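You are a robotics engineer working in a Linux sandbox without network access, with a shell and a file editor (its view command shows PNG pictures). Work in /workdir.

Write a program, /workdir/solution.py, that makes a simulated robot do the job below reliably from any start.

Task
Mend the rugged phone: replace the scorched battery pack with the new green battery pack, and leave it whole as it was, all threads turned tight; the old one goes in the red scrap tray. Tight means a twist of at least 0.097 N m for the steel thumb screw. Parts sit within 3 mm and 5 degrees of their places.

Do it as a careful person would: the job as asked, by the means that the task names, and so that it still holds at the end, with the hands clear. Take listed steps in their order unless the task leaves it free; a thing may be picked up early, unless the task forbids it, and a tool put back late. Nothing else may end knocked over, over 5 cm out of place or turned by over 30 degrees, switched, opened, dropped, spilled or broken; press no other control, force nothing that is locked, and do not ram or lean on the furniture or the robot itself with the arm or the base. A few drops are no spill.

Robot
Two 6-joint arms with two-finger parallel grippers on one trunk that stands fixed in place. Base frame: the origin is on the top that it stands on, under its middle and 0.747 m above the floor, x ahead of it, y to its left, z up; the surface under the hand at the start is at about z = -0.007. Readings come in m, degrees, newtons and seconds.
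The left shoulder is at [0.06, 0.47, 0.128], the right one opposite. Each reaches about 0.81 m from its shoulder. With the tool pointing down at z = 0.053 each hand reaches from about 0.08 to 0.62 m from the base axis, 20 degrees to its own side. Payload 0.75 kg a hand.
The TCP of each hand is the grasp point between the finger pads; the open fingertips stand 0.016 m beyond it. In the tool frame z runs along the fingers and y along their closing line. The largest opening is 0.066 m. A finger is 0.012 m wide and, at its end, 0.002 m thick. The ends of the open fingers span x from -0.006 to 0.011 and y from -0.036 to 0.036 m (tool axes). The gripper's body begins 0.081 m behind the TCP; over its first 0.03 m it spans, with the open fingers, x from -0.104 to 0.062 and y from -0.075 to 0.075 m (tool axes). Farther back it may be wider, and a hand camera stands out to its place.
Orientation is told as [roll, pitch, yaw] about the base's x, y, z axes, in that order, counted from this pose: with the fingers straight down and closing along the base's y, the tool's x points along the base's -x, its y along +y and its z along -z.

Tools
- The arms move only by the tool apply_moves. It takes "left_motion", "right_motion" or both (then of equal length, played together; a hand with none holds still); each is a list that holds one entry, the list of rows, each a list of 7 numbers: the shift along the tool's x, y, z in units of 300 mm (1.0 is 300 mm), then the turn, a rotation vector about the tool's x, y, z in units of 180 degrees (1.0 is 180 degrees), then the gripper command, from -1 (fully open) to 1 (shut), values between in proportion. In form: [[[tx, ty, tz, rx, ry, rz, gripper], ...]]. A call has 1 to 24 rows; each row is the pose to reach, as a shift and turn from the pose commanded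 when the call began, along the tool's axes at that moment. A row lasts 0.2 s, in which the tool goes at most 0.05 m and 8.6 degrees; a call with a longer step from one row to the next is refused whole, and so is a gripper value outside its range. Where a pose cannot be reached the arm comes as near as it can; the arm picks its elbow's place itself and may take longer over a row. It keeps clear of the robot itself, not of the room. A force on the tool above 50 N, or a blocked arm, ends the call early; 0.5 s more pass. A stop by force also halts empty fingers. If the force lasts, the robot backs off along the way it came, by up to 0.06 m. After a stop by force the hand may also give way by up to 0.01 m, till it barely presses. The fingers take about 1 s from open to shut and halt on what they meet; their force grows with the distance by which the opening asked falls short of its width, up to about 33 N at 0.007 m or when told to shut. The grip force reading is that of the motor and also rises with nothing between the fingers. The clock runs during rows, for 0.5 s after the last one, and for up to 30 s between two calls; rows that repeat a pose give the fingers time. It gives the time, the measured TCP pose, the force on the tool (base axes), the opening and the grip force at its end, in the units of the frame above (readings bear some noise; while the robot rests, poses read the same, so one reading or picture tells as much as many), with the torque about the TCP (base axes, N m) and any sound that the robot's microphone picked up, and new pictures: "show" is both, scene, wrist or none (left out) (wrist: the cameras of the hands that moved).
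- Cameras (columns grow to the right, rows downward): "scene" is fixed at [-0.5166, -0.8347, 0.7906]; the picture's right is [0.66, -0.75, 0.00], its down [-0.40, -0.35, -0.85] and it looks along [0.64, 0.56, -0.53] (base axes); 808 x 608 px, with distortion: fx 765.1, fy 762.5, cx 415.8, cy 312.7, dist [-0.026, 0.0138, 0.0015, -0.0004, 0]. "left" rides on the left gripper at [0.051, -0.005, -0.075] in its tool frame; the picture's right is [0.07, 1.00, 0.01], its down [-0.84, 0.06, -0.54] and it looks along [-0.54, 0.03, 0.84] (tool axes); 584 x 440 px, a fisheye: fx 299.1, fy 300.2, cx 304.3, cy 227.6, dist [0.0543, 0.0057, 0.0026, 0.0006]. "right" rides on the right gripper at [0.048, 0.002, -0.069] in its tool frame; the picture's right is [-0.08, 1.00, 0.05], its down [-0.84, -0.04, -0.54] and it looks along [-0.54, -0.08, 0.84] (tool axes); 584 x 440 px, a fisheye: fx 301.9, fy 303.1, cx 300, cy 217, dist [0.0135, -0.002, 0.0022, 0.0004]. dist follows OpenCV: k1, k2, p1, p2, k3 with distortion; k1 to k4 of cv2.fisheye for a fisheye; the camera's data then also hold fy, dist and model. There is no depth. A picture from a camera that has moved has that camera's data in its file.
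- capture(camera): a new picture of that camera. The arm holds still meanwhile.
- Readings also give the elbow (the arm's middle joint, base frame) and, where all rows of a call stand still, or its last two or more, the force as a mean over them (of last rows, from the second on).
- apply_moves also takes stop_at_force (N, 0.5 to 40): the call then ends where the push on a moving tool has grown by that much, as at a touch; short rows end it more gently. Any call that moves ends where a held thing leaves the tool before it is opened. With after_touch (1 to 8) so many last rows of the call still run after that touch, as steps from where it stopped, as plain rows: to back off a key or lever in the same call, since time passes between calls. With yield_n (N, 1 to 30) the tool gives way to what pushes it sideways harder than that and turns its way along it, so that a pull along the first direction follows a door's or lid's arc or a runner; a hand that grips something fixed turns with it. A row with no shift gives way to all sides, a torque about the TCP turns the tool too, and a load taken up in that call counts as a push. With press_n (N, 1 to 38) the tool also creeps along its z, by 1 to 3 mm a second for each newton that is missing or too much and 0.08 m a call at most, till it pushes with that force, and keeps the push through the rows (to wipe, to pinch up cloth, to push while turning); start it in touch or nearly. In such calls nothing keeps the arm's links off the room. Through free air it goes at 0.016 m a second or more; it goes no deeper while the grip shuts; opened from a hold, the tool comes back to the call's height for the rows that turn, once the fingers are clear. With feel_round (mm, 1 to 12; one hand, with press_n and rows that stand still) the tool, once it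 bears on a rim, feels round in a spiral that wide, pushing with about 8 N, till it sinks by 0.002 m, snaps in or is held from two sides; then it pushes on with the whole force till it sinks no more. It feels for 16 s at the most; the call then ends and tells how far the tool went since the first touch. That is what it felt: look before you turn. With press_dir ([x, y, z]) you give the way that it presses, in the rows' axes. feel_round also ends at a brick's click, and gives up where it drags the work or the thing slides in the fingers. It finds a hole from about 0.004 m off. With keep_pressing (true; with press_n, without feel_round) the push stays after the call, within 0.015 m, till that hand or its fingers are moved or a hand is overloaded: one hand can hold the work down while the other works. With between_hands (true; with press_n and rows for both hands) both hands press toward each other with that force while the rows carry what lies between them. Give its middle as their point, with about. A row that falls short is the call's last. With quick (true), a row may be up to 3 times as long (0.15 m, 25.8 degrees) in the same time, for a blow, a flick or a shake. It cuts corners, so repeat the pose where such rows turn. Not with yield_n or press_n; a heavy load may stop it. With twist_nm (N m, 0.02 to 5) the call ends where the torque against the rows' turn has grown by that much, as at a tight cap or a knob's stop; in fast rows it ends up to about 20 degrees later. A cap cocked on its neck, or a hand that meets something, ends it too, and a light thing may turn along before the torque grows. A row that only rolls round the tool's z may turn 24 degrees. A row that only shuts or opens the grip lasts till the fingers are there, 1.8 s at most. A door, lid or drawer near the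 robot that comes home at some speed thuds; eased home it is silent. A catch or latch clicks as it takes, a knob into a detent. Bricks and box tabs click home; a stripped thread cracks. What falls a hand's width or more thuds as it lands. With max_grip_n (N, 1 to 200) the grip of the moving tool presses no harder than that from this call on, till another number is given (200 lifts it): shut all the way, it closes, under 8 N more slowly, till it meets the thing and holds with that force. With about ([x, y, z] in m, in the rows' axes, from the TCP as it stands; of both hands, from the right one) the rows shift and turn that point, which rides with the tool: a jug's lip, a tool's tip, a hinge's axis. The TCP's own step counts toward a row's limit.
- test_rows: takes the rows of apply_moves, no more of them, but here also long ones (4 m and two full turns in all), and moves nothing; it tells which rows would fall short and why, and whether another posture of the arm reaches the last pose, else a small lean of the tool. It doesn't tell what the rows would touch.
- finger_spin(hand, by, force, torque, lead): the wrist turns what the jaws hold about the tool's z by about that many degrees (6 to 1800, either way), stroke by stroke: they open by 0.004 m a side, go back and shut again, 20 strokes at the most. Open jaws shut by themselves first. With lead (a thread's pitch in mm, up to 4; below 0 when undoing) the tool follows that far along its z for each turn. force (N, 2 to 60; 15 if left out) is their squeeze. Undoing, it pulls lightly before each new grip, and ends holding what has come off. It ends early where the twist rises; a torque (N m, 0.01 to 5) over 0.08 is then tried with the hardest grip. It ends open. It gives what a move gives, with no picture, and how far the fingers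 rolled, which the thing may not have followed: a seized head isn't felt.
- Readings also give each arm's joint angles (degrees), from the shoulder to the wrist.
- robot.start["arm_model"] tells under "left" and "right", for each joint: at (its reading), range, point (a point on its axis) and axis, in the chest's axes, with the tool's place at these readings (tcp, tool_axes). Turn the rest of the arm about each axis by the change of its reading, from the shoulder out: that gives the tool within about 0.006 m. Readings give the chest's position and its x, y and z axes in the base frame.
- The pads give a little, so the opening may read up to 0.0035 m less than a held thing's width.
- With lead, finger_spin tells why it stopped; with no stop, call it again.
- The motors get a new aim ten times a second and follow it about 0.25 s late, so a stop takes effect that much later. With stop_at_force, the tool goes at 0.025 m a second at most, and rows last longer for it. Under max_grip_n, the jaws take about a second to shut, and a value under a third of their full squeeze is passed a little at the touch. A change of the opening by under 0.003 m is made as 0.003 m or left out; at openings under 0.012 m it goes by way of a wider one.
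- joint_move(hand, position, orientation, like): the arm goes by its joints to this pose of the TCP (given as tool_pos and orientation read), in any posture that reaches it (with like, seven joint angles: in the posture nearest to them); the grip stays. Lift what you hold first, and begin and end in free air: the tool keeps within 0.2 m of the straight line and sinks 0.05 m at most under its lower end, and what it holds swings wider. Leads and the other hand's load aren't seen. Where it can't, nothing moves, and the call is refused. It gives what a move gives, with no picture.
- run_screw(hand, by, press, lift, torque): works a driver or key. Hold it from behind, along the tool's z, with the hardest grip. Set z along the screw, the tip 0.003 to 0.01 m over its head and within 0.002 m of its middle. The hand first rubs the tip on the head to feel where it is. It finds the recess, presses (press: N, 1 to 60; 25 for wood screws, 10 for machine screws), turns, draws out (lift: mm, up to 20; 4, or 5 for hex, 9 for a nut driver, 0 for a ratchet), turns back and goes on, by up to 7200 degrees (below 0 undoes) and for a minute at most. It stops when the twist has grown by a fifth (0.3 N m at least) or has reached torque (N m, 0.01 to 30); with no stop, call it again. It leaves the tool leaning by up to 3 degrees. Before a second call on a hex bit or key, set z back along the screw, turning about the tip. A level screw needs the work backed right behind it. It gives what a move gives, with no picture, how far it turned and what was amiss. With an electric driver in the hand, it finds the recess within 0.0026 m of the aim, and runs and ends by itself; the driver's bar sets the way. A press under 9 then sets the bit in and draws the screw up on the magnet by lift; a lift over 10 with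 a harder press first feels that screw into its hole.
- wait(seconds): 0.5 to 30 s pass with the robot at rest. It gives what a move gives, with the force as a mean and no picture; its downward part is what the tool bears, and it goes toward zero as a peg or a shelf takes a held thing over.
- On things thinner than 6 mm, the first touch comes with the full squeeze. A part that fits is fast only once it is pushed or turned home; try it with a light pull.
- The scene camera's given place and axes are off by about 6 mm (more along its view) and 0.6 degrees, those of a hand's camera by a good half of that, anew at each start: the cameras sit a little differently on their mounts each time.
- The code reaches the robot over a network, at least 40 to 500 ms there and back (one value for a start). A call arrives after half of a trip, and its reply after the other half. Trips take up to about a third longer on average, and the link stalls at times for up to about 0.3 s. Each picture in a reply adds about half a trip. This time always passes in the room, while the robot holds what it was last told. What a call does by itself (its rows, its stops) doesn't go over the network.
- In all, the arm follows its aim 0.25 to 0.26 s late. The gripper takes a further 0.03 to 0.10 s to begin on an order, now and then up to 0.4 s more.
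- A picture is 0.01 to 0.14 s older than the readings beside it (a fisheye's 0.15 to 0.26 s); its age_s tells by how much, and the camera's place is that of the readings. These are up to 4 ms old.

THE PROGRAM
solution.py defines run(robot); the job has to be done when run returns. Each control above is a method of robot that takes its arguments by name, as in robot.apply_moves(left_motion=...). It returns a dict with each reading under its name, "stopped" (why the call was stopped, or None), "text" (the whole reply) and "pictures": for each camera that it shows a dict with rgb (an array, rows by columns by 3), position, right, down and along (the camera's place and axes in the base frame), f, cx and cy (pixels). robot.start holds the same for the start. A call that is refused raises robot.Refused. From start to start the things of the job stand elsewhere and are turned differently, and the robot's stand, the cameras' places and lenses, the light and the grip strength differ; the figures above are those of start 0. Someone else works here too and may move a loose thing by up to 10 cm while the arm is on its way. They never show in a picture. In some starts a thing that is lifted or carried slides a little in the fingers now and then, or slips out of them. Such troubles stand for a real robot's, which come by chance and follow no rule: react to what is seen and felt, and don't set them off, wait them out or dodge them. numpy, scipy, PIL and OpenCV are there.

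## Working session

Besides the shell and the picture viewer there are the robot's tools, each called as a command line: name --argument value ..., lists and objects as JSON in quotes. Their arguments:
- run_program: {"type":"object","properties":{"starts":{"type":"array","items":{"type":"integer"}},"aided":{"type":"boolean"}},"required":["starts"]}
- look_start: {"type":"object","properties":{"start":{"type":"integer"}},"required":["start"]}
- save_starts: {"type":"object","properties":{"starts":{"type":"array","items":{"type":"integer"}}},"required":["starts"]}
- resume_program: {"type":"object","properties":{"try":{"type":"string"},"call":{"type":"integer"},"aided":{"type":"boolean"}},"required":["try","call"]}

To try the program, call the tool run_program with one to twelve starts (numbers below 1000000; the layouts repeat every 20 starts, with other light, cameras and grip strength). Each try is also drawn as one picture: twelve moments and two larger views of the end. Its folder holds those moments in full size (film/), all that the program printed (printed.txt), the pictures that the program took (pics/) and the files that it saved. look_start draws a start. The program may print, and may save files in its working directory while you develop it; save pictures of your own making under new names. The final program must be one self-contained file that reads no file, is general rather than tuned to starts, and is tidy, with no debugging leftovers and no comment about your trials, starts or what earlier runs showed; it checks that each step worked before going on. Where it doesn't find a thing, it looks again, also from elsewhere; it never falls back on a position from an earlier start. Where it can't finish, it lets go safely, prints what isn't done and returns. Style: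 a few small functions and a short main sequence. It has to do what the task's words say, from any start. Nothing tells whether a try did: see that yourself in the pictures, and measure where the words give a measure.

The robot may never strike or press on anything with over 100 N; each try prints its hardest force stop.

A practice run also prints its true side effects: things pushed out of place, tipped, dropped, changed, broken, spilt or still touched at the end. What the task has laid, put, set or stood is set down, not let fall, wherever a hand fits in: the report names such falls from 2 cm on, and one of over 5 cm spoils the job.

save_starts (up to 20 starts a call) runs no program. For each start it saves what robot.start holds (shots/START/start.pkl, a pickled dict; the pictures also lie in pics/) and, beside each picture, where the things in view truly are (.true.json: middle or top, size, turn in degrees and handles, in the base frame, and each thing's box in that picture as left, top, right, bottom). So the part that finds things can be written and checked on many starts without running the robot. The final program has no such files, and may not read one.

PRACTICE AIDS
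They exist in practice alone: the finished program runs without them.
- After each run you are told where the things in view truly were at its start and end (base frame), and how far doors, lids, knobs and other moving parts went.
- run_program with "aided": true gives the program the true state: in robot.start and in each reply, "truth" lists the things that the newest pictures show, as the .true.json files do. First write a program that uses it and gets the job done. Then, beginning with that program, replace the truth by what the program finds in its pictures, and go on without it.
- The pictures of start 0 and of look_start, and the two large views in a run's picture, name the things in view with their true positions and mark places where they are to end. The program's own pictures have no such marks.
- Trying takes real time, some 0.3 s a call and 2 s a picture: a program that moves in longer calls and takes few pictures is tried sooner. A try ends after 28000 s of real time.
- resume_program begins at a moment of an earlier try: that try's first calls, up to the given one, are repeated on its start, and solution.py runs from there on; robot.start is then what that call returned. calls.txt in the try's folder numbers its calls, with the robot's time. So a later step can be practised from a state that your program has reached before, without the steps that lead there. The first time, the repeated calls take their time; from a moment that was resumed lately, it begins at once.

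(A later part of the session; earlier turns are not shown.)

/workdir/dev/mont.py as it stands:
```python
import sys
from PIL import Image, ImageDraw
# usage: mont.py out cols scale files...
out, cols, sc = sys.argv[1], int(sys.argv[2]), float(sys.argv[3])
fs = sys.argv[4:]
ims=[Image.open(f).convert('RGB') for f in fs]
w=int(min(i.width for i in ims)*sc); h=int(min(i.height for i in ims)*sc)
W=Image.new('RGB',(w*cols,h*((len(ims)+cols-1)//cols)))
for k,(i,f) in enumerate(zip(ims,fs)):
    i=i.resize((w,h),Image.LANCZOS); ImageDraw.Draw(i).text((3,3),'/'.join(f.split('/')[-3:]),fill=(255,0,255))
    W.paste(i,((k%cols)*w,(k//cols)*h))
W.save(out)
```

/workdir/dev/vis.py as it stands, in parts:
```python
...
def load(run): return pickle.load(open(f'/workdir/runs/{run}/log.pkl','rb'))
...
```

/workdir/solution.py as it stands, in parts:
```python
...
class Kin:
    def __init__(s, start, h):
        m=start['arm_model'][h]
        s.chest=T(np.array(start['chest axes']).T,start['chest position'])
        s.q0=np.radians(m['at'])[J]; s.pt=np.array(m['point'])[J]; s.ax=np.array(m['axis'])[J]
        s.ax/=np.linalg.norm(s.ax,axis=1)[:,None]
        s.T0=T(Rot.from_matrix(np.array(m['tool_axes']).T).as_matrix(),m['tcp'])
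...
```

```bash
cd /workdir; mkdir -p src; cat > src/10_geometry.py <<'EOF'
import cv2
import numpy as np
from scipy.ndimage import gaussian_filter1d, map_coordinates
from scipy.optimize import least_squares
from scipy.spatial.transform import Rotation

MM = 0.001
DEG = np.pi / 180
inv = np.linalg.inv
norm = np.linalg.norm


class Trouble(Exception):
    """A step that could not be done."""


# ---------------------------------------------------------------- poses

def frame(rotation=np.eye(3), position=(0, 0, 0)):
    pose = np.eye(4)
    pose[:3, :3], pose[:3, 3] = rotation, position
    return pose


def screw_motion(six):
    """The pose for a shift and a rotation vector."""
    return frame(Rotation.from_rotvec(six[3:]).as_matrix(), six[:3])


def six_of(pose):
    return np.r_[pose[:3, 3], Rotation.from_matrix(pose[:3, :3]).as_rotvec()]


def level(x=0.0, y=0.0, z=0.0, yaw=0.0):
    return screw_motion([x, y, z, 0, 0, yaw])


def yaw_of(pose):
    return np.arctan2(-pose[0, 1], pose[1, 1])


def wrap(angle, period=2 * np.pi):
    return (angle + period / 2) % period - period / 2


def carry(pose, points):
    return np.asarray(points) @ pose[:3, :3].T + pose[:3, 3]


def spread(shift, turn):
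    """Six standard deviations from millimetres and degrees."""
    return np.r_[np.broadcast_to(shift, 3) * MM, np.broadcast_to(turn, 3) * DEG]


DOWN = frame(np.diag([-1.0, 1.0, -1.0]))


EOF
cat > src/20_view.py <<'EOF'
# ---------------------------------------------------------------- pictures

class View:
    """A picture with its lens and the pose of its camera."""

    def __init__(self, picture):
        self.lens = picture
        self.rgb = picture["rgb"].astype(np.float32)
        axes = np.array([picture["right"], picture["down"], picture["along"]]).T
        self.pose = frame(Rotation.from_matrix(axes).as_matrix(), picture["position"])
        self.clear = np.zeros(self.rgb.shape[:2], np.uint8)
        self.clear[4:-4, 4:-4] = 1

    def project(self, points):
        """Pixels of points given in the base frame."""
        x, y, z = np.moveaxis(carry(inv(self.pose), points), -1, 0)
        lens, k = self.lens, self.lens["dist"]
        if lens["model"] == "fisheye":
            r = np.hypot(x, y) + 1e-12
            t = np.arctan2(r, z)
            gain = t * np.polyval([*k[3::-1], 1], t * t) / r
            u, v = x * gain, y * gain
        else:
            x, y = x / np.maximum(z, 0.01), y / np.maximum(z, 0.01)
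            r2 = x * x + y * y
            gain = np.polyval([k[4], k[1], k[0], 1], np.minimum(r2, 1.5))
            u = x * gain + 2 * k[2] * x * y + k[3] * (r2 + 2 * x * x)
            v = y * gain + 2 * k[3] * x * y + k[2] * (r2 + 2 * y * y)
        return np.stack([lens["f"] * u + lens["cx"], lens["fy"] * v + lens["cy"]], -1)


def sample(image, pixels, order=1):
    return map_coordinates(image, [pixels[..., 1], pixels[..., 0]], order=order, mode="nearest")


def edge(start, end, darker, step=2 * MM, trim=MM):
    """Rows of point, tangent and the way to the darker side, along a straight edge."""
    start, end = np.array(start, float), np.array(end, float)
    length = norm(end - start)
    tangent = (end - start) / length
    count = max(2, int((length - 2 * trim) / step) + 1)
    points = start + np.linspace(trim, length - trim, count)[:, None] * tangent
    return np.c_[points, np.tile([*tangent, *darker], (count, 1))]


def find_edges(view, image, pose, edges, reach, least=3.0):
    """The steepest fall of the image across each edge point: pixels, normals, found."""
    at = view.project(carry(pose, edges[:, :3]))
    along = view.project(carry(pose, edges[:, :3] + 1e-4 * edges[:, 3:6])) - at
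    darker = view.project(carry(pose, edges[:, :3] + 1e-4 * edges[:, 6:])) - at
    normal = along[:, ::-1] * [-1, 1] / norm(along, axis=1)[:, None]
    normal *= np.sign(np.sum(normal * darker, 1))[:, None]
    steps = np.arange(-reach - 2, reach + 2.01, 0.5)
    pixels = at[:, None] + steps[:, None] * normal[:, None]
    fall = -2 * gaussian_filter1d(sample(image, pixels), 1.6, axis=1, order=1)
    row = np.arange(len(edges))
    peak = np.argmax((fall * np.exp(-0.5 * (steps / reach) ** 2))[:, 4:-4], 1) + 4
    peak += np.argmax([fall[row, peak + d] for d in range(-2, 3)], 0) - 2
    before, top, after = (fall[row, peak + d] for d in (-1, 0, 1))
    offset = steps[peak] + 0.25 * np.clip((before - after) / (before - 2 * top + after - 1e-9), -2, 2)
    hit = at + offset[:, None] * normal
    seen = sample(view.clear, at, 0) > 0
    found = seen & (top > least) & (top >= np.maximum(before, after)) & (sample(view.clear, hit, 0) > 0)
    return hit, normal, found, seen


def fit_edges(sets, guess, doubt, reaches=(6, 4, 2, 2)):
    """The pose that lays (view, image, edges) sets on their pictures, and the share that fits."""
    six = np.zeros(6)
    for reach in reaches:
        finds = [find_edges(view, image, guess @ screw_motion(six), edges, reach)
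                 for view, image, edges in sets]

        def misfit(six):
            pose = guess @ screw_motion(six)
            return np.concatenate([
                np.sum((view.project(carry(pose, edges[found, :3])) - hit[found]) * normal[found], 1)
                for (view, _, edges), (hit, normal, found, _) in zip(sets, finds)])

        slope = np.array([misfit(six + d) - misfit(six - d) for d in np.eye(6) * 1e-5]).T / 2e-5
        for _ in range(8):
            miss = misfit(six)
            weight = 1 / (1 + (4 * miss / reach) ** 2)
            six = six - np.linalg.solve(slope.T * weight @ slope + np.diag(doubt ** -2.0),
                                        slope.T @ (weight * miss) + six / doubt ** 2)
    seen = sum(find[3].sum() for find in finds)
    return guess @ screw_motion(six), np.sum(abs(misfit(six)) < 1) / max(seen, 30)


def finger_edges(gap):
    """The outline of both fingers in the tool frame, as the hand's camera sees it."""
    one = np.vstack([edge((-0.46, 0.1, 16.27), (-22.72, 6.28, -45), (1, 1, 0), 2, 2.5),
                     edge((-0.46, 0.1, 16.27), (9.8, 0.16, 16.25), (0, 1, -1), 0.7, 1.8),
                     edge((9.85, 2.36, 14), (16.89, 18.65, -22), (-1, -1, 0), 2, 1)])
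    one[:, :3] = one[:, :3] * MM + [0, gap / 2, 0]
    return np.vstack([one, one * ([1, -1, 1] * 3)])


FINGER_HULLS = MM * np.array([
    [(-0.5, 0, 16.3), (10, 0, 16.3), (10, 2.4, 15), (-0.5, 2.4, 15),
     (-29, 8, -62), (-29, 36, -62), (24, 7, -58), (24, 35, -58)],
    [(x, y, z) for x in (10, 31) for y in (6, 45) for z in (-42, -64)]])


def hide_fingers(view, tool, gap):
    for hull in FINGER_HULLS + [0, gap / 2, 0]:
        share = np.linspace(0, 1, 9)[:, None, None, None]
        points = (share * hull[:, None] + (1 - share) * hull).reshape(-1, 3)
        for side in (1, -1):
            outline = cv2.convexHull(view.project(carry(tool, points * [1, side, 1])).astype(np.int32))
            cv2.fillConvexPoly(view.clear, outline, 0)
            cv2.polylines(view.clear, [outline], True, 0, 8)


EOF
cat > src/30_arm.py <<'EOF'
# ---------------------------------------------------------------- arms

JOINTS = [0, 1, 3, 4, 5, 6]
FRICTION = np.array([0.22, 0.6, 0.45, 0.1, 0.1, 0.22]) * DEG  # how far a joint trails its aim
WIDE = 0.066
TIP = 0.0163


class Arm:
    """One arm with its gripper and camera. Poses are corrected for the joints' zero errors."""

    def __init__(self, robot, side, readings):
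        self.robot, self.side, self.readings = robot, side, readings
        self.sign = 1 if side == "left" else -1
        model = readings["arm_model"][side]
        self.chest = frame(np.array(readings["chest axes"]).T, readings["chest position"])
        self.home = np.radians(model["at"])[JOINTS]
        self.limits = np.radians(model["range"])[JOINTS]
        self.points = np.array(model["point"])[JOINTS]
        axes = np.array(model["axis"])[JOINTS]
        self.axes = axes / norm(axes, axis=1)[:, None]
        self.tool = frame(Rotation.from_matrix(np.array(model["tool_axes"]).T).as_matrix(), model["tcp"])
        self.zero = np.zeros(6)
        self.lead = np.zeros(6)
        self.opening = WIDE
        self.eye = inv(self.read_pose()) @ View(readings["pictures"][side]).pose

    def read(self, name):
        return self.readings[f"{self.side}_{name}"]

    def read_pose(self):
        turn = Rotation.from_euler("xyz", self.read("orientation"), degrees=True).as_matrix()
        return frame(turn, self.read("tool_pos")) @ DOWN

    def chain(self, joints):
        """The tool's pose and Jacobian at these joint angles."""
        pose, axes, points = self.chest, [], []
        turns = Rotation.from_rotvec(self.axes * (joints - self.home)[:, None]).as_matrix()
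        for turn, axis, point in zip(turns, self.axes, self.points):
            axes.append(pose[:3, :3] @ axis)
            points.append(carry(pose, point))
            pose = pose @ frame(turn, point - turn @ point)
        pose = pose @ self.tool
        return pose, np.c_[np.cross(axes, pose[:3, 3] - points), axes].T

    def solve(self, pose, joints):
        """Joint angles for a pose, found from nearby ones; None where it is out of reach."""
        for _ in range(30):
            now, jacobian = self.chain(joints)
            miss = np.r_[pose[:3, 3] - now[:3, 3], six_of(pose @ inv(now))[3:]]
            if norm(miss) < 1e-5:
                return joints
            step = np.linalg.lstsq(jacobian, miss, rcond=1e-4)[0]
            joints = joints + step / max(1, abs(step).max() / 0.3)
        return None

    def joints(self):
        read = np.radians(self.read("joint angles"))[JOINTS]
        finer = self.solve(self.read_pose(), read)
        return read if finer is None else finer

    def pose(self):
        return self.chain(self.joints() + self.zero)[0]

    def call(self, control, **arguments):
        reply = getattr(self.robot, control)(**arguments)
        self.readings.update(reply)
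        return reply

    def play(self, moves, **options):
        grip = float(np.clip(1 - 2 * self.opening / WIDE, -1, 1))
        rows = [(six_of(move) / ([0.3] * 3 + [np.pi] * 3)).tolist() + [grip] for move in moves]
        return self.call("apply_moves", **{self.side + "_motion": [rows]}, **options)

    def glide(self, goal, pace=0.03, touching=False, **options):
        """One straight move, with each joint's aim set ahead of it by its friction."""
        start, joints = self.pose(), self.joints()
        shift, turn = goal[:3, 3] - start[:3, 3], six_of(inv(start) @ goal)[3:]
        count = max(1, int(np.ceil(max(norm(shift) / pace, norm(turn) / (7 * DEG)))))
        aimed = inv(self.chain(joints + self.lead)[0])
        moves, last = [], joints
        for share in np.arange(1, min(count, 22) + 1) / count:
            pose = level(*shift * share) @ start @ screw_motion(np.r_[0, 0, 0, turn * share])
            step = self.solve(pose, last + self.zero)
            if step is None:
                raise Trouble(f"the {self.side} hand does not reach {goal[:3, 3].round(3)}")
            step = step - self.zero
            lead = FRICTION * np.clip((step - last) * count / (0.2 * DEG), -1, 1)
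            moves.append(aimed @ self.chain(step + lead)[0])
            last = step
        reply = self.play(moves + moves[-1:], **options)
        self.lead = last + lead - self.joints()
        if not touching:
            moved = abs(self.joints() - joints) > 0.3 * DEG
            self.lead = np.where(moved, lead, np.clip(self.lead, -FRICTION, FRICTION))
        if count > 22 and not reply["stopped"]:
            return self.glide(goal, pace, touching, **options)
        return reply

    def settle(self, goal, across=0.6 * MM, height=MM, tries=12):
        """Correct the pose until the readings agree with the goal."""
        for n in range(tries):
            miss = six_of(inv(goal) @ self.pose())
            if norm(miss[:2]) < across and abs(miss[2]) < height and norm(miss[3:]) < DEG:
                return n
            self.glide(goal)
        return -1

    def jaws(self, opening, **options):
        self.opening = opening
        return self.play([np.eye(4)] * 2, **options)

    def look(self):
        view = View(self.robot.capture(camera=self.side)["pictures"][self.side])
        tool = self.pose()
        view.pose = tool @ self.eye
        hide_fingers(view, tool, self.read("finger_gap"))
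        return view

    def find_own_fingers(self):
        """Correct the camera's place on the hand by where it sees the fingers."""
        sets = []
        for opening in (0.03, WIDE):
            self.jaws(opening)
            view = View(self.robot.capture(camera=self.side)["pictures"][self.side])
            view.pose = self.eye
            sets.append((view, np.minimum(view.rgb.max(2), 150), finger_edges(self.read("finger_gap"))))
        shifts = np.mgrid[-8:8.1, -8:8.1, -18:18.1:2].reshape(3, -1).T * MM @ self.eye[:3, :3].T
        contrast = 0
        for view, image, edges in sets:
            image = cv2.GaussianBlur(np.minimum(image, 110), (0, 0), 1.5)
            for side in (1, -1):
                points = shifts[:, None] + edges[::2, :3] - side * MM * edges[::2, 6:]
                contrast = contrast + side * sample(image, view.project(points), 0).sum(1)
        tool, share = fit_edges(sets, level(*shifts[np.argmax(contrast)]), spread(5, 0.15))
        note("fingers", self.side, tool, share)
        if share > 0.7:
            self.eye = inv(tool) @ self.eye
        return share > 0.7


EOF
cat > dev/hook.py <<'EOF'
import pickle, time as _time
np.set_printoptions(precision=4, suppress=True, linewidth=200)
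_LOG = []; _F = [None]
def _fmt(a):
    if isinstance(a, np.ndarray) and a.shape == (4, 4):
        R = a[:3, :3] if a[2, 2] > 0 else a[:3, :3] @ DOWN[:3, :3]
        return '<%.1f %.1f %.1f|%.1f %.1f %.1f>' % (*a[:3, 3] * 1000, *Rotation.from_matrix(R).as_euler('xyz', degrees=True))
    if isinstance(a, (float, np.floating)): return '%.4g' % a
    return str(a)
def note(*a):
    if _F[0] is None: _F[0] = open('notes.txt', 'w')
    print(f'[{len(_LOG) - 1}]', *map(_fmt, a), file=_F[0], flush=True)
class Spy:
    def __init__(s, r):
        s._r = r; s.start = r.start; s.Refused = r.Refused; _LOG.append(('start', {}, r.start))
    def __getattr__(s, n):
        def f(**kw):
            o = getattr(s._r, n)(**kw); _LOG.append((n, kw, o)); return o
        return f
def tr(arm, *names):
    for t in _LOG[-1][2].get('truth', []):
        if 'centre' in t and any(n in t['name'] for n in names): note('   TRUE', t['name'], t['centre'], t['yaw'], t['tilt'], t['foot_top_z'])
def extra(o): return [l for l in o['text'].split('\n') if not l.startswith(('left_', 'right_', 'chest', 'time'))]
_run = run
def run(robot):
    try: _run(Spy(robot))
    finally: pickle.dump(_LOG, open('log.pkl', 'wb'))
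EOF
cat > dev/x.py <<'EOF'
def cover_edges(pose, scale, view):
    eye = carry(inv(pose), view.pose[:3, 3]) / scale
    E = []
    for s in (1, -1):
        if s * eye[0] < 0.064: E.append(edge((s * .064, -.029, 0), (s * .064, .029, 0), (s, 0, 0)))
        if s * eye[1] < 0.029: E.append(edge((-.064, s * .029, 0), (.064, s * .029, 0), (0, s, 0)))
        for x in np.arange(-3, 4) * 0.00935:
            E.append(edge((x + s * .00195, -.022, 0), (x + s * .00195, .022, 0), (-s, 0, 0)))
            E.append(edge((x - .00195, s * .022, 0), (x + .00195, s * .022, 0), (0, -s, 0), trim=1.3 * MM))
    E = np.vstack(E); E[:, :3] *= scale
    return E
def yellow(rgb):
    r,g,b=np.moveaxis(cv2.GaussianBlur(rgb,(0,0),0.8),-1,0)
    return np.clip(5*np.minimum(np.minimum(r,g*1.6)-b*1.4,(r-0.75*g)*4)/(r+g+b+40),0,1)
def coarse(view, pose, S):
    res=.001; X,Y=np.meshgrid(np.arange(-.11,.11,res),np.arange(.08,-.08,-res))
    im=sample(yellow(view.rgb)*2-1, view.project(carry(pose,np.stack([X,Y,0*X],-1)))).astype(np.float32)
    t=-np.ones((200,360),np.float32); f=lambda x,y:(int(180+x*S*2000),int(100+y*S*2000))
    cv2.rectangle(t,f(-.064,-.029),f(.064,.029),1,-1)
    for k in range(-3,4): cv2.rectangle(t,f(k*.00935-.0019,-.022),f(k*.00935+.0019,.022),-1,-1)
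    t=cv2.resize(t,None,fx=.5,fy=.5,interpolation=cv2.INTER_AREA); best=(-1e9,)
    for a in range(-8,9,2):
        tt=cv2.warpAffine(t,cv2.getRotationMatrix2D((90,50),a,1),(180,100),borderValue=-1)[8:-8,12:-12]
        _,m,_,l=cv2.minMaxLoc(cv2.matchTemplate(im,tt,cv2.TM_CCORR))
        if m>best[0]: best=(m,a,l)
    m,a,l=best
    return pose@level((l[0]+78)*res-.11,.08-(l[1]+42)*res,0,a*DEG)
class St: pass
def see(S, arm, first=False):
    v=arm.look(); g=coarse(v,S.cover,S.scale) if first else S.cover
    pose,share=fit_edges([(v,v.rgb[...,0]-v.rgb[...,2],cover_edges(g,S.scale,v))],g,spread(20,10))
    note('cover',pose,share); return pose
def calibrate(S, arm):
    obs=[]
    for dx,z,yaw in ((0,.15,0),(0,.12,50),(0,.12,-50),(0,.05,0),(-.04,.06,0)):
        arm.glide(S.cover@level(0,0,z,0 if arm.sign<0 else np.pi)@level(dx,0,0,yaw*DEG)@DOWN)
        rel=inv(arm.pose()@arm.eye)@see(S,arm,True); rel[:3,3]/=S.scale; obs.append((arm.joints(),rel))
        def f(x):
            r=[six_of(inv(arm.chain(q+x[5:])[0])@level(*x[:4])@inv(frame(c[:3,:3],c[:3,3]*x[4]))@inv(arm.eye))/spread(.5,.25) for q,c in obs]
            return np.r_[np.ravel(r),x[5:]/DEG/[.8,.3,.4,2,1.5,2],(x[4]-1)/.05]
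        r=least_squares(f,np.r_[S.cover[:3,3],yaw_of(S.cover),S.scale,arm.zero]); x=r.x
        S.cover,S.scale,arm.zero=level(*x[:4]),x[4],x[5:]
        note('cal',S.cover,S.scale,arm.zero/DEG,r.cost)
def setup(robot):
    S=St(); rd=dict(robot.start); S.arms={h:Arm(robot,h,rd) for h in ('left','right')}
    c=[t for t in rd['truth'] if 'cover' in t['name']][0]
    S.cover=level(*c['centre'][:2],c['foot_top_z'][1],(c['yaw']+180)*DEG); S.scale=c['size'][0]/.128
    for a in S.arms.values():
        a.glide(level(0.2,a.sign*0.25,0.22,-a.sign*80*DEG)@DOWN); a.find_own_fingers()
    S.arm=S.arms['right' if c['centre'][1]<0 else 'left']
    calibrate(S,S.arm)
    return S
def store(S):
    pickle.dump(({k:v for k,v in vars(S).items() if k not in('arms','arm')},S.arm.side,{h:{k:v for k,v in vars(a).items() if k not in ('robot','readings')} for h,a in S.arms.items()}),open(f'state{len(_LOG)-1}.pkl','wb')); note('stored')
def restore(robot,f):
    S=St(); v,side,arms=pickle.load(open('/workdir/runs/'+f,'rb')); vars(S).update(v); rd=dict(robot.start); S.arms={}
    for h,d in arms.items():
        a=S.arms[h]=Arm.__new__(Arm); vars(a).update(d); a.robot=robot; a.readings=rd
    S.arm=S.arms[side]; return S
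def st(S,a,tag,o=None): note(tag,inv(S.cover)@a.pose(),'gap',a.read('finger_gap'),a.read('gripper_force'),'F',a.read('contact_force'),a.read('torque'),'t',a.readings['time'],*(extra(o) if o else []))
EOF
cat > dev/e4.py <<'EOF'
def run(robot):
    S=setup(robot); a=S.arm
    base=S.cover@level(0,0,0,0 if a.sign<0 else np.pi)
    a.jaws(0.032)
    x=-0.053*S.scale
    a.glide(base@level(x,0,0.04)@DOWN); note(a.settle(base@level(x,0,0.04)@DOWN))
    base=see(S,a)@level(0,0,0,0 if a.sign<0 else np.pi)
    g=base@level(x,0,TIP+0.002)@DOWN
    a.glide(level(z=.003)@g,pace=.005); st(S,a,'down'); note(a.settle(g))
    base=see(S,a)@level(0,0,0,0 if a.sign<0 else np.pi); g=base@level(x,0,TIP+0.002)@DOWN; note(a.settle(g)); see(S,a)
    store(S); st(S,a,'at'); tr(a,'screw')
    for i in range(5):
        o=a.call('finger_spin',hand=a.side,by=-360,lead=-1.0); st(S,a,'spin',o); see(S,a); tr(a,'screw')
EOF
cat > mk.sh <<'EOF'
#!/bin/sh
cd /workdir; cat src/10* src/20* src/30* dev/x.py dev/$1.py dev/hook.py > solution.py
EOF
chmod +x mk.sh; ./mk.sh e4
```

```text
(no output)
```

run_program --starts '[0]' --aided true

```text
start 0: the program ran to its end; ended at 417 s after 56 calls; force stops 0; side effects: mend cover is still touched; mend screw was turned back after it was tightened; picture: runs/005_start0/film.png
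truly, at the start (base frame, m): new green battery pack middle [0.296, 0.003, -0.001], turned -43.0 degrees; yellow battery cover middle [0.327, -0.174, 0.02], turned -95.0 degrees; steel thumb screw middle [0.331, -0.122, 0.023], turned 157.0 degrees; steel thumb screw middle [0.322, -0.225, 0.024], turned -164.0 degrees; red scrap tray top [0.287, -0.411, -0.003], turned -88.0 degrees; red scrap tray middle [0.287, -0.411, 0.007], turned -88.0 degrees; rugged phone middle [0.328, -0.162, 0.008], turned -95.0 degrees; leaflet middle [0.485, -0.27, 0.123], turned -98.0 degrees
truly, at the end (base frame, m): new green battery pack middle [0.296, 0.003, -0.001], turned -43.0 degrees; yellow battery cover middle [0.326, -0.172, 0.02], turned -96.0 degrees; steel thumb screw middle [0.33, -0.122, 0.023], turned 157.0 degrees; steel thumb screw middle [0.321, -0.225, 0.026], turned -8.0 degrees; red scrap tray top [0.287, -0.411, -0.003], turned -88.0 degrees; rugged phone middle [0.327, -0.162, 0.008], turned -95.0 degrees; leaflet middle [0.485, -0.27, 0.123], turned -98.0 degrees; red scrap tray middle [0.287, -0.411, 0.007], turned -88.0 degrees; screenless blue phone middle [0.412, 0.459, 0.014], turned -137.0 degrees; ribbed parts rest middle [0.446, 0.423, 0.001], turned -137.0 degrees; new white screen middle [0.476, 0.39, 0.011], turned -137.0 degrees; red press pad middle [0.292, 0.616, -0.002], turned -87.0 degrees
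```

```bash
cd /workdir; cat runs/005_start0/notes.txt; ls runs/005_start0/pics/*png
```

```text
[5] fingers left <5.9 -1.4 -8.2|-0.1 -0.0 0.3> 0.9221
[10] fingers right <2.6 0.6 1.3|-0.1 -0.1 -0.0> 0.9672
[12] cover <320.0 -172.7 28.5|2.5 -1.4 82.2> 0.9902
[12] cal <333.8 -181.5 21.7|0.0 0.0 82.6> 1 [-0.     -0.0092 -0.0164 -2.7804 -0.2206  0.0115] 0.9942
[14] cover <332.8 -181.3 20.9|0.1 0.3 82.8> 0.982
[14] cal <333.6 -180.4 20.8|0.0 0.0 83.1> 1.001 [-0.      0.0099  0.0007 -2.7022 -0.411  -0.386 ] 3.264
[16] cover <333.8 -180.6 21.4|0.2 -0.2 83.1> 0.9887
[16] cal <333.9 -181.1 22.5|0.0 0.0 83.1> 0.9931 [ 0.      0.0121  0.0274 -2.7874 -0.4233 -0.3973] 4.307
[18] cover <333.2 -180.1 24.0|0.0 -0.2 83.6> 0.9793
[18] cal <333.7 -181.3 24.8|0.0 0.0 83.1> 0.9819 [-0.      0.0533 -0.0135 -2.7881 -0.3952 -0.2733] 8.64
[20] cover <333.3 -181.1 24.9|-0.0 -0.0 83.2> 0.9812
[20] cal <333.7 -181.3 24.8|0.0 0.0 82.5> 0.9815 [ 0.      0.0562 -0.0114 -2.7834 -0.3847  0.3183] 8.731
[24] 2
[25] cover <334.9 -180.0 25.2|0.1 -0.1 82.7> 0.974
[26] down <-50.3 -0.2 21.1|0.2 0.0 0.0> gap 0.0319 0.1 F [-0.1, 0.0, 1.8] [-0.05, 0.05, -0.07] t 32.1
[32] 6
[33] cover <334.6 -179.5 25.5|0.1 -0.2 82.7> 0.9732
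[45] -1
[46] cover <334.3 -179.9 25.4|0.1 -0.2 82.6> 0.9828
[46] stored
[46] at <-50.3 -1.8 19.3|-0.1 -0.3 -0.3> gap 0.0319 0.1 F [1.2, 0.5, -0.2] [0.04, 0.01, 0.03] t 50.3
[46]    TRUE steel thumb screw [0.331, -0.122, 0.023] 157 0 [0.01, 0.035]
[46]    TRUE steel thumb screw [0.322, -0.225, 0.024] -164 0 [0.011, 0.036]
[47] spin <-49.9 -0.7 17.6|0.1 0.3 124.6> gap 0.0655 0.1 F [-0.6, -0.8, 0.0] [0.02, 0.02, -0.02] t 165 fingers rolled: -347.0 strokes: 8
[48] cover <335.8 -178.5 25.2|0.0 0.1 82.3> 0.9389
[48]    TRUE steel thumb screw [0.331, -0.123, 0.023] 157 0 [0.01, 0.035]
[48]    TRUE steel thumb screw [0.322, -0.225, 0.024] -128 0 [0.012, 0.037]
[49] spin <-50.2 0.2 18.9|0.0 -0.1 114.4> gap 0.0655 0.2 F [0.8, 0.0, 0.2] [0.02, 0.01, -0.01] t 251.8 fingers rolled: -261.0 strokes: 6
[50] cover <334.4 -178.6 25.5|0.2 0.1 82.1> 0.9463
[50]    TRUE steel thumb screw [0.331, -0.123, 0.023] 157 0 [0.01, 0.035]
[50]    TRUE steel thumb screw [0.322, -0.225, 0.025] -150 0 [0.013, 0.037]
[51] spin <-47.8 -1.8 18.0|0.4 0.1 125.1> gap 0.0658 0.1 F [1.4, 0.7, 1.3] [-0.05, -0.03, 0.04] t 358 fingers rolled: -94.0 strokes: 5
[52] cover <334.4 -177.7 25.4|0.2 0.1 82.2> 0.9553
[52]    TRUE steel thumb screw [0.332, -0.122, 0.023] 157 0 [0.01, 0.035]
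[52]    TRUE steel thumb screw [0.323, -0.225, 0.025] -9 0 [0.013, 0.038]
[53] spin <-49.1 -7.8 13.4|0.9 2.2 29.1> gap 0.0473 13.5 F [2.8, -3.4, -0.1] [0.08, -0.09, 0.18] t 414.4 fingers rolled: -1.0 strokes: 1 stopped: the grip shut on nothing
[54] cover <334.8 -178.6 25.6|-0.2 -0.1 81.1> 0.9846
[54]    TRUE steel thumb screw [0.331, -0.122, 0.023] 157 0 [0.01, 0.035]
[54]    TRUE steel thumb screw [0.322, -0.225, 0.025] -10 0 [0.013, 0.038]
[55] spin <-53.1 -13.2 14.1|0.7 2.3 28.5> gap 0.0325 15.5 F [5.5, -4.1, 1.9] [-0.05, 0.0, 0.04] t 416.8 fingers rolled: 0.0 strokes: 0 stopped: the jaws are shut, and hold nothing
[56] cover <311.9 -207.3 25.7|-43.4 -32.6 64.5> 0.1509
[56]    TRUE steel thumb screw [0.33, -0.122, 0.023] 157 1 [0.011, 0.036]
[56]    TRUE steel thumb screw [0.321, -0.225, 0.026] -8 1 [0.013, 0.038]
runs/005_start0/pics/000_left.png
runs/005_start0/pics/000_right.png
runs/005_start0/pics/000_scene.png
runs/005_start0/pics/003_left.png
runs/005_start0/pics/006_left.png
runs/005_start0/pics/009_right.png
runs/005_start0/pics/012_right.png
runs/005_start0/pics/014_right.png
runs/005_start0/pics/017_right.png
runs/005_start0/pics/019_right.png
runs/005_start0/pics/022_right.png
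runs/005_start0/pics/024_right.png
runs/005_start0/pics/030_right.png
runs/005_start0/pics/039_right.png
runs/005_start0/pics/054_right.png
runs/005_start0/pics/057_right.png
runs/005_start0/pics/060_right.png
runs/005_start0/pics/063_right.png
runs/005_start0/pics/066_right.png
runs/005_start0/pics/068_right.png
```

```bash
cd /workdir; P=runs/005_start0/pics; python3 dev/mont.py /tmp/m.png 3 0.9 $P/054_right.png $P/057_right.png $P/060_right.png $P/063_right.png $P/066_right.png $P/068_right.png; cat > /tmp/a.py <<'EOF'
import sys; sys.path.insert(0,'/workdir/dev')
from vis import *
log=load('005_start0')
for n,kw,o in log[26:46]:
    if 'time' in o: print(o['right_tool_pos'],o['right_orientation'],o['right_joint angles'],o['right_contact_force'])
print(log[47][2].keys())
EOF
python3 /tmp/a.py
```

```text
[0.321, -0.2259, 0.0464] [2.2, -1.2, 81.3] [41.7, 9.9, 0.0, 114.0, 2.8, 56.7, -41.2] [-0.1, 0.0, 1.8]
[0.3213, -0.2258, 0.0437] [1.9, -1.4, 81.7] [41.7, 10.0, 0.0, 114.5, 2.9, 55.7, -41.6] [-0.4, 0.2, 1.5]
[0.3218, -0.2255, 0.0449] [2.0, -1.4, 81.6] [41.7, 10.0, 0.0, 114.2, 2.9, 56.1, -41.5] [-0.7, -0.8, -1.2]
[0.3223, -0.225, 0.0449] [1.9, -1.5, 81.6] [41.7, 10.0, 0.0, 114.1, 2.9, 55.9, -41.5] [0.4, 0.7, 0.4]
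[0.3223, -0.2251, 0.0449] [1.9, -1.5, 81.6] [41.7, 10.0, 0.0, 114.1, 2.9, 55.9, -41.5] [1.6, 2.0, 0.5]
[0.3213, -0.2258, 0.0438] [1.9, -1.4, 81.6] [41.7, 10.0, 0.0, 114.4, 2.9, 55.8, -41.5] [1.8, 2.0, 0.2]
[0.3221, -0.2265, 0.0446] [2.0, -1.3, 81.4] [41.5, 10.0, 0.0, 114.2, 2.9, 56.1, -41.5] [-0.6, 0.7, -0.4]
[0.3229, -0.2261, 0.0447] [1.9, -1.5, 81.2] [41.5, 10.0, 0.0, 114.2, 2.9, 55.8, -41.4] [1.1, 0.9, -0.4]
[0.3229, -0.2261, 0.0447] [1.9, -1.5, 81.2] [41.5, 10.0, 0.0, 114.2, 2.9, 55.8, -41.3] [0.7, 0.9, -0.4]
[0.3228, -0.2262, 0.0446] [1.9, -1.5, 81.2] [41.5, 10.0, 0.0, 114.3, 2.9, 55.8, -41.3] [3.2, 2.4, 0.1]
[0.3228, -0.2262, 0.0446] [1.9, -1.5, 81.2] [41.5, 10.0, 0.0, 114.3, 2.9, 55.8, -41.3] [1.3, 0.5, -0.2]
[0.3228, -0.2262, 0.0446] [1.9, -1.5, 81.2] [41.5, 10.0, 0.0, 114.3, 2.9, 55.8, -41.4] [0.8, 0.3, -0.6]
[0.3228, -0.2262, 0.0446] [1.9, -1.5, 81.2] [41.5, 10.0, 0.0, 114.3, 2.9, 55.8, -41.4] [1.3, 0.8, 0.2]
[0.3228, -0.2262, 0.0446] [1.9, -1.5, 81.2] [41.5, 10.0, 0.0, 114.3, 2.9, 55.8, -41.4] [0.2, 1.6, -0.6]
[0.3227, -0.2262, 0.0446] [1.9, -1.5, 81.2] [41.5, 10.0, 0.0, 114.3, 2.9, 55.8, -41.4] [1.2, 0.7, -0.3]
[0.3227, -0.2262, 0.0446] [1.9, -1.5, 81.2] [41.5, 10.0, 0.0, 114.3, 2.9, 55.8, -41.4] [0.8, 0.4, 0.1]
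[0.3227, -0.2262, 0.0446] [1.9, -1.5, 81.6] [41.5, 10.0, 0.0, 114.3, 2.9, 55.8, -41.8] [1.8, 0.3, -0.3]
[0.3227, -0.2262, 0.0446] [1.9, -1.5, 81.6] [41.5, 10.0, 0.0, 114.3, 2.9, 55.8, -41.7] [1.0, 0.8, 0.4]
[0.3227, -0.2262, 0.0446] [1.9, -1.5, 81.0] [41.5, 10.0, 0.0, 114.3, 2.9, 55.8, -41.2] [1.2, 0.5, -0.2]
dict_keys(['stopped', 'text', 'time', 'left_tool_pos', 'left_orientation', 'left_contact_force', 'left_mean force', 'left_torque', 'left_finger_gap', 'left_gripper_force', 'left_joint angles', 'left_elbow', 'right_tool_pos', 'right_orientation', 'right_contact_force', 'right_mean force', 'right_torque', 'right_finger_gap', 'right_gripper_force', 'right_joint angles', 'right_elbow', 'chest position', 'chest axes', 'fingers rolled', 'strokes', 'truth', 'pictures'])
```

View /tmp/m.png

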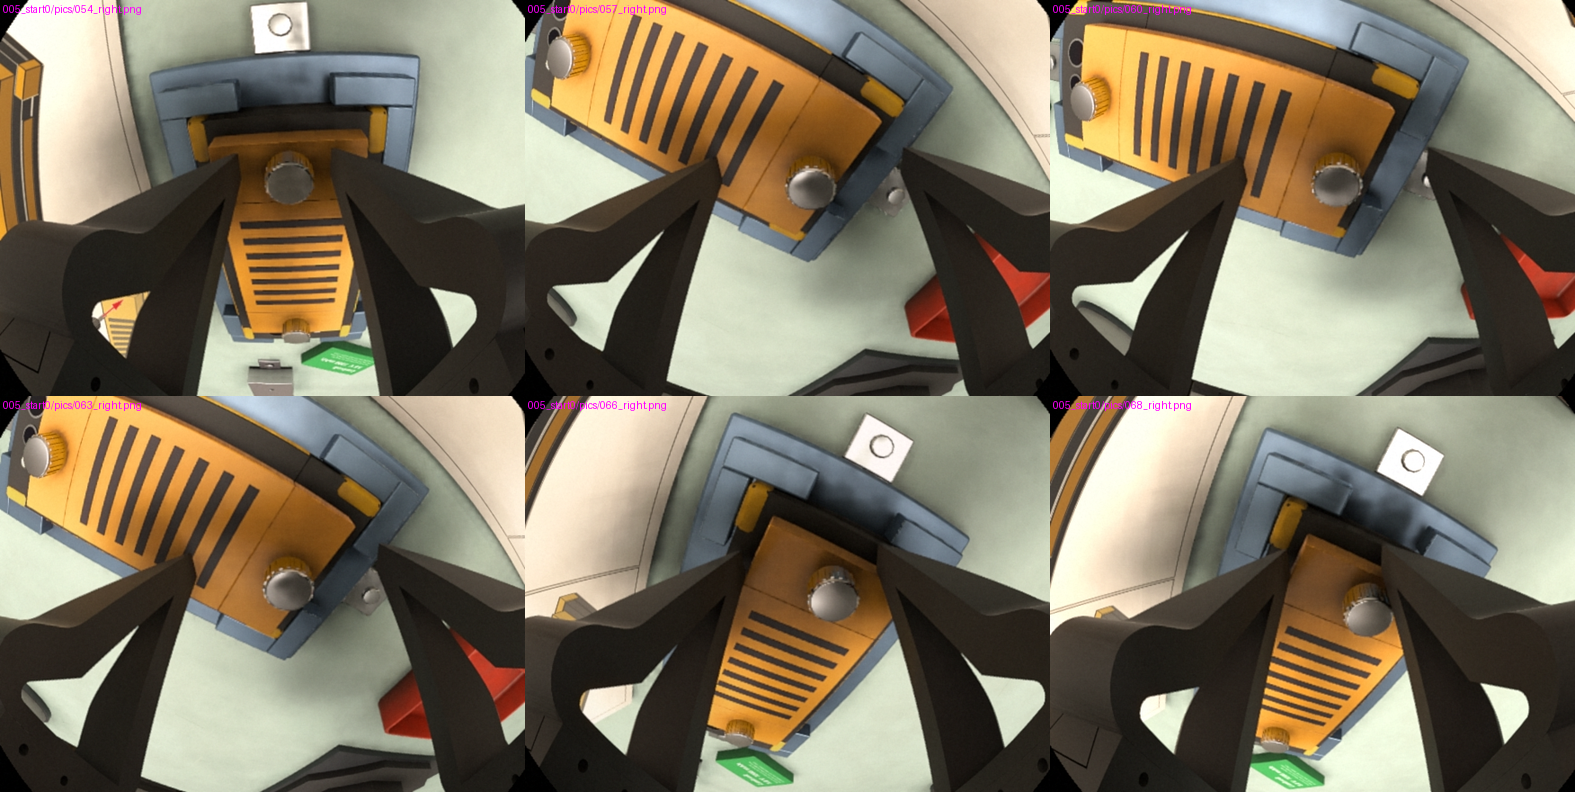

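```bash
cd /workdir; python3 - <<'EOF'
s=open('src/30_arm.py').read()
a=s.index('    def glide('); b=s.index('    def jaws(')
s=s[:a]+'''    def steer(self, path, touching=False, **options):
        """Follow joint angles, with each moving joint's aim set ahead of it by its friction."""
        joints = self.joints()
        aimed = inv(self.chain(joints + self.lead)[0])
        speeds = np.diff([joints, *path], axis=0) * len(path)
        leads = FRICTION * np.clip(speeds / (0.12 * DEG), -1, 1)
        moves = [aimed @ self.chain(step + lead)[0] for step, lead in zip(path, leads)]
        reply = self.play(moves + moves[-1:], **options)
        self.lead = path[-1] + leads[-1] - self.joints()
        if not touching:
            moved = abs(self.joints() - joints) > 0.3 * DEG
            self.lead = np.where(moved, leads[-1], np.clip(self.lead, -FRICTION, FRICTION))
        return reply

    def glide(self, goal, pace=0.03, **options):
        """One straight move of the tool."""
        start = self.pose()
        shift, turn = goal[:3, 3] - start[:3, 3], six_of(inv(start) @ goal)[3:]
        count = max(1, int(np.ceil(max(norm(shift) / pace, norm(turn) / (7 * DEG)))))
        path = [self.joints() + self.zero]
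        for share in np.arange(1, count + 1) / count:
            path.append(self.solve(level(*shift * share) @ start @ screw_motion(np.r_[0, 0, 0, turn * share]), path[-1]))
            if path[-1] is None:
                raise Trouble(f"the {self.side} hand does not reach {goal[:3, 3].round(3)}")
        for part in np.array_split(path[1:] - self.zero, int(np.ceil(count / 22))):
            reply = self.steer(part, **options)
        return reply

    def settle(self, goal, across=0.5 * MM, height=MM, tries=12):
        """Correct the pose till it reads as the goal; the last bit by the wrist, which sticks least."""
        for n in range(tries):
            pose, jacobian = self.chain(self.joints() + self.zero)
            miss = np.r_[goal[:3, 3] - pose[:3, 3], six_of(goal @ inv(pose))[3:]]
            if norm(miss[:2]) > 2.5 * MM or abs(miss[2]) > height or norm(miss[3:5]) > 1.2 * DEG:
                self.glide(goal)
            elif norm(miss[:2]) > across or abs(miss[5]) > 0.6 * DEG:
                self.steer([self.joints() + np.r_[0, 0, 0, np.linalg.solve(jacobian[[0, 1, 5], 3:], miss[[0, 1, 5]])]])
            else:
                return n
        return -1

    def roll(self, angle, pace=22 * DEG, **options):
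        """Turn the hand about its own axis, anticlockwise from above."""
        count = int(np.ceil(abs(angle) / pace))
        return self.play([level(yaw=-angle * min(1, n / count)) for n in range(1, count + 2)], **options)

'''+s[b:]
open('src/30_arm.py','w').write(s)
EOF
cat > dev/e4.py <<'EOF'
def run(robot):
    S=restore(robot,'005_start0/state46.pkl'); a=S.arm
    x=-0.053*S.scale
    a.roll(-40*DEG)
    for i in range(13):
        base=see(S,a); g=level(*carry(base,[x,0,TIP+0.0025+min(.002,0.0003*i)]),40*DEG)@DOWN
        note('settle',a.settle(g)); st(S,a,'at')
        o=a.jaws(0); st(S,a,'shut',o)
        o=a.roll(160*DEG); st(S,a,'turned',o); see(S,a); tr(a,'screw')
        a.jaws(0.03); a.roll(-160*DEG)
        store(S)
EOF
./mk.sh e4
```

```text
(no output)
```

resume_program --try "005_start0" --call 46 --aided true

```text
start 0: the program ran to its end; ended at 234 s after 161 calls; force stops 0; side effects: the hand isn't clear of mend old; picture: runs/006_start0/film.png
truly, at the start (base frame, m): new green battery pack middle [0.296, 0.003, -0.001], turned -43.0 degrees; yellow battery cover middle [0.327, -0.174, 0.02], turned -95.0 degrees; steel thumb screw middle [0.331, -0.122, 0.023], turned 157.0 degrees; steel thumb screw middle [0.322, -0.225, 0.024], turned -164.0 degrees; red scrap tray top [0.287, -0.411, -0.003], turned -88.0 degrees; red scrap tray middle [0.287, -0.411, 0.007], turned -88.0 degrees; rugged phone middle [0.328, -0.162, 0.008], turned -95.0 degrees; leaflet middle [0.485, -0.27, 0.123], turned -98.0 degrees
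truly, at the end (base frame, m): new green battery pack middle [0.296, 0.003, -0.001], turned -43.0 degrees; yellow battery cover middle [0.326, -0.175, 0.02], turned -95.0 degrees; steel thumb screw middle [0.331, -0.123, 0.023], turned 157.0 degrees; steel thumb screw middle [0.322, -0.226, 0.027], turned 119.0 degrees; red scrap tray top [0.287, -0.411, -0.003], turned -88.0 degrees; rugged phone middle [0.327, -0.163, 0.008], turned -95.0 degrees; leaflet middle [0.485, -0.27, 0.123], turned -98.0 degrees; red scrap tray middle [0.287, -0.411, 0.007], turned -88.0 degrees; screenless blue phone middle [0.412, 0.459, 0.014], turned -137.0 degrees; ribbed parts rest middle [0.446, 0.423, 0.001], turned -137.0 degrees; new white screen middle [0.476, 0.39, 0.011], turned -137.0 degrees; red press pad middle [0.292, 0.616, -0.002], turned -87.0 degrees
```

```bash
cd /workdir; ls runs | tail -1; grep -v -e '-0.12[0-9], 0.02' -e stored runs/006*/notes.txt | cut -c1-130 | awk 'NR<16 || /TRUE|turned|settle/'
```

```text
006_start0
[2] cover <335.4 -178.9 24.2|1.5 -1.6 83.5> 1
[10] settle 8
[10] at <-50.2 -2.5 17.5|0.0 0.2 -42.6> gap 0.0319 0.1 F [-1.3, -2.2, -0.4] [-0.03, 0.06, -0.01] t 59.8
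[11] shut <-49.5 -1.9 17.4|0.1 0.2 -42.5> gap 0.0151 33.2 F [-2.2, -1.4, -0.7] [0.05, 0.09, -0.04] t 61.2 right joints allow a tur
[12] turned <-50.5 -0.1 17.6|0.1 -0.8 117.6> gap 0.0151 33.1 F [-2.5, -2.5, 6.3] [-0.16, 0.04, -0.12] t 63.6 right joints allow a 
[13] cover <334.5 -179.2 25.2|0.3 0.2 82.7> 0.9639
[13]    TRUE steel thumb screw [0.323, -0.225, 0.024] -3 0 [0.011, 0.036]
[16] cover <334.8 -178.8 24.8|1.8 -1.8 83.8> 1
[28] settle -1
[28] at <-50.8 -2.7 17.8|-0.4 0.4 -42.4> gap 0.0299 0 F [-0.5, -1.5, -1.2] [0.09, -0.04, 0.03] t 79.6
[29] shut <-49.4 -1.5 17.8|-0.2 0.3 -42.4> gap 0.0148 32.6 F [0.0, 0.4, 0.0] [0.08, 0.11, 0.03] t 80.8 right joints allow a turn a
[30] turned <-49.9 -0.7 18.3|0.5 -0.5 117.0> gap 0.0148 32.9 F [-2.2, -1.5, 0.8] [0.02, -0.11, -0.06] t 83.2 right joints allow a 
[31] cover <334.5 -179.1 25.6|0.4 0.2 82.7> 0.9633
[31]    TRUE steel thumb screw [0.323, -0.225, 0.024] 156 0 [0.012, 0.037]
[34] cover <334.9 -178.6 24.8|1.7 -1.7 83.8> 0.9891
[35] settle 1
[37] turned <-50.4 0.1 18.3|0.5 -0.7 116.9> gap 0.0148 32.9 F [-2.5, -0.5, 6.5] [-0.17, 0.03, -0.1] t 92 right joints allow a turn
[38]    TRUE steel thumb screw [0.323, -0.225, 0.024] -44 0 [0.012, 0.037]
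[45] settle 4
[47] turned <-50.1 -0.5 18.5|0.1 -0.6 117.6> gap 0.0151 33.3 F [-3.0, -0.8, 3.9] [0.0, -0.11, -0.1] t 103.8 right joints allow a t
[48]    TRUE steel thumb screw [0.323, -0.225, 0.025] 116 0 [0.012, 0.037]
[60] settle 9
[62] turned <-50.1 -1.4 18.6|0.1 -0.5 117.5> gap 0.0148 32.9 F [-0.5, -0.1, 2.9] [-0.19, -0.03, -0.04] t 120.6 right joints allow 
[63]    TRUE steel thumb screw [0.323, -0.225, 0.025] -84 0 [0.013, 0.037]
[73] settle 7
[75] turned <-49.9 -0.9 18.7|-0.3 -0.8 117.0> gap 0.0148 33 F [-2.7, -0.2, 5.6] [-0.13, 0.0, -0.08] t 135.4 right joints allow a t
[76]    TRUE steel thumb screw [0.323, -0.225, 0.025] 75 0 [0.013, 0.038]
[79] settle 0
[81] turned <-50.0 -1.1 18.8|-0.4 -0.8 116.9> gap 0.0151 33.4 F [-1.9, 0.6, 5.0] [-0.33, 0.1, -0.04] t 143 right joints allow a tu
[82]    TRUE steel thumb screw [0.323, -0.225, 0.026] -125 0 [0.013, 0.038]
[87] settle 2
[89] turned <-50.3 -0.6 18.9|-0.4 -0.9 117.3> gap 0.0148 33.1 F [-1.9, 0.6, 3.9] [-0.26, 0.03, -0.09] t 152.7 right joints allow a
[90]    TRUE steel thumb screw [0.323, -0.225, 0.026] 35 0 [0.013, 0.038]
[102] settle 9
[104] turned <-50.2 -0.9 18.9|-0.3 -0.8 117.1> gap 0.0148 33.2 F [-1.0, 1.0, 3.7] [-0.21, -0.01, -0.11] t 169.5 right joints allow
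[105]    TRUE steel thumb screw [0.323, -0.225, 0.026] -165 0 [0.014, 0.039]
[120] settle -1
[122] turned <-50.8 0.0 19.0|-0.3 -1.1 116.9> gap 0.0151 33 F [-1.9, -0.4, 3.5] [-0.11, -0.05, -0.11] t 189.5 right joints allow a
[123]    TRUE steel thumb screw [0.323, -0.225, 0.026] -5 0 [0.014, 0.039]
[135] settle 9
[137] turned <-50.4 -0.1 19.2|-0.4 -0.9 117.6> gap 0.0148 32.8 F [-2.9, -1.3, 5.8] [-0.23, -0.01, -0.11] t 206.2 right joints allo
[138]    TRUE steel thumb screw [0.323, -0.225, 0.027] 155 0 [0.014, 0.039]
[144] settle 3
[146] turned <-50.1 -1.6 21.3|-0.1 0.1 117.0> gap 0.0148 33.2 F [1.1, 0.6, -0.2] [0.01, -0.05, -0.05] t 216.9 right joints allow a
[147]    TRUE steel thumb screw [0.321, -0.226, 0.027] -45 0 [0.015, 0.039]
[156] settle 6
[158] turned <-50.8 -0.6 19.2|-0.1 -0.1 117.6> gap 0.0148 32.9 F [0.7, 1.2, -0.6] [0.05, -0.03, -0.07] t 230.6 right joints allow 
[159]    TRUE steel thumb screw [0.322, -0.226, 0.027] 119 0 [0.014, 0.039]
```

```bash
cd /workdir; sed -i 's/g,spread(20,10))/g,spread(20,10) if first else spread(3,[.1,.1,1]))/' dev/x.py
sed -i "s/if not l.startswith(('left_', 'right_', 'chest', 'time'))/if not l.startswith(('left_', 'right_', 'chest', 'time')) and 'joints allow' not in l/" dev/hook.py
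cat > dev/e5.py <<'EOF'
def run(robot):
    S=restore(robot,'006_start0/state161.pkl'); a=S.arm
    x=0.053*S.scale
    a.glide(level(z=.03)@a.pose())
    a.glide(level(*carry(S.cover,[x,0,.045]),50*DEG)@DOWN)
    for i in range(13):
        if i in (0,1,6): base=see(S,a)
        g=level(*carry(base,[x,0,TIP+0.0025+min(.003,0.0003*i)]),50*DEG)@DOWN
        a.settle(g,across=MM)
        o=a.jaws(0)
        o=a.roll(165*DEG); st(S,a,'turned',o)
        a.jaws(0.03); a.roll(-165*DEG)
    see(S,a); tr(a,'screw','cover')
    a.glide(level(z=.03)@a.pose()); a.jaws(WIDE)
    a.settle(S.cover@level(0,0,.045)@DOWN)
    base=see(S,a); g=base@level(0.004,0,TIP-0.008)@DOWN
    a.settle(level(z=.012)@g); a.glide(g,pace=.004); a.settle(g); see(S,a); store(S)
    st(S,a,'at'); st(S,a,'shut',a.jaws(0)); see(S,a)
    st(S,a,'up',a.glide(level(z=.025)@g,pace=.004)); a.look(); tr(a,'screw','cover','phone','pack')
    a.glide(level(x=-.06,z=.03)@g,pace=.01); a.look()
    g=level(x=-.125,z=-0.021*S.scale)@g
    a.glide(level(z=.045)@g,pace=.01); a.look(); robot.capture(camera='scene')
    a.glide(level(z=.008)@g,pace=.005); a.settle(level(z=.008)@g); st(S,a,'down',a.glide(level(z=-.002)@g,pace=.002,touching=True)); a.look(); tr(a,'screw','cover')
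    a.jaws(WIDE); a.glide(level(z=.08)@g,pace=.01); a.look(); tr(a,'screw','cover','phone','pack')
    a.glide(S.cover@level(0,0,.1)@DOWN); a.look()
    a.glide(S.cover@level(-0.02,0,.04)@DOWN); a.look(); note(_LOG[-1][2]['truth']); store(S)
EOF
./mk.sh e5; tail -2 runs/006_start0/calls.txt
```

```text
206 232.0 s apply_moves
207 234.4 s apply_moves
```

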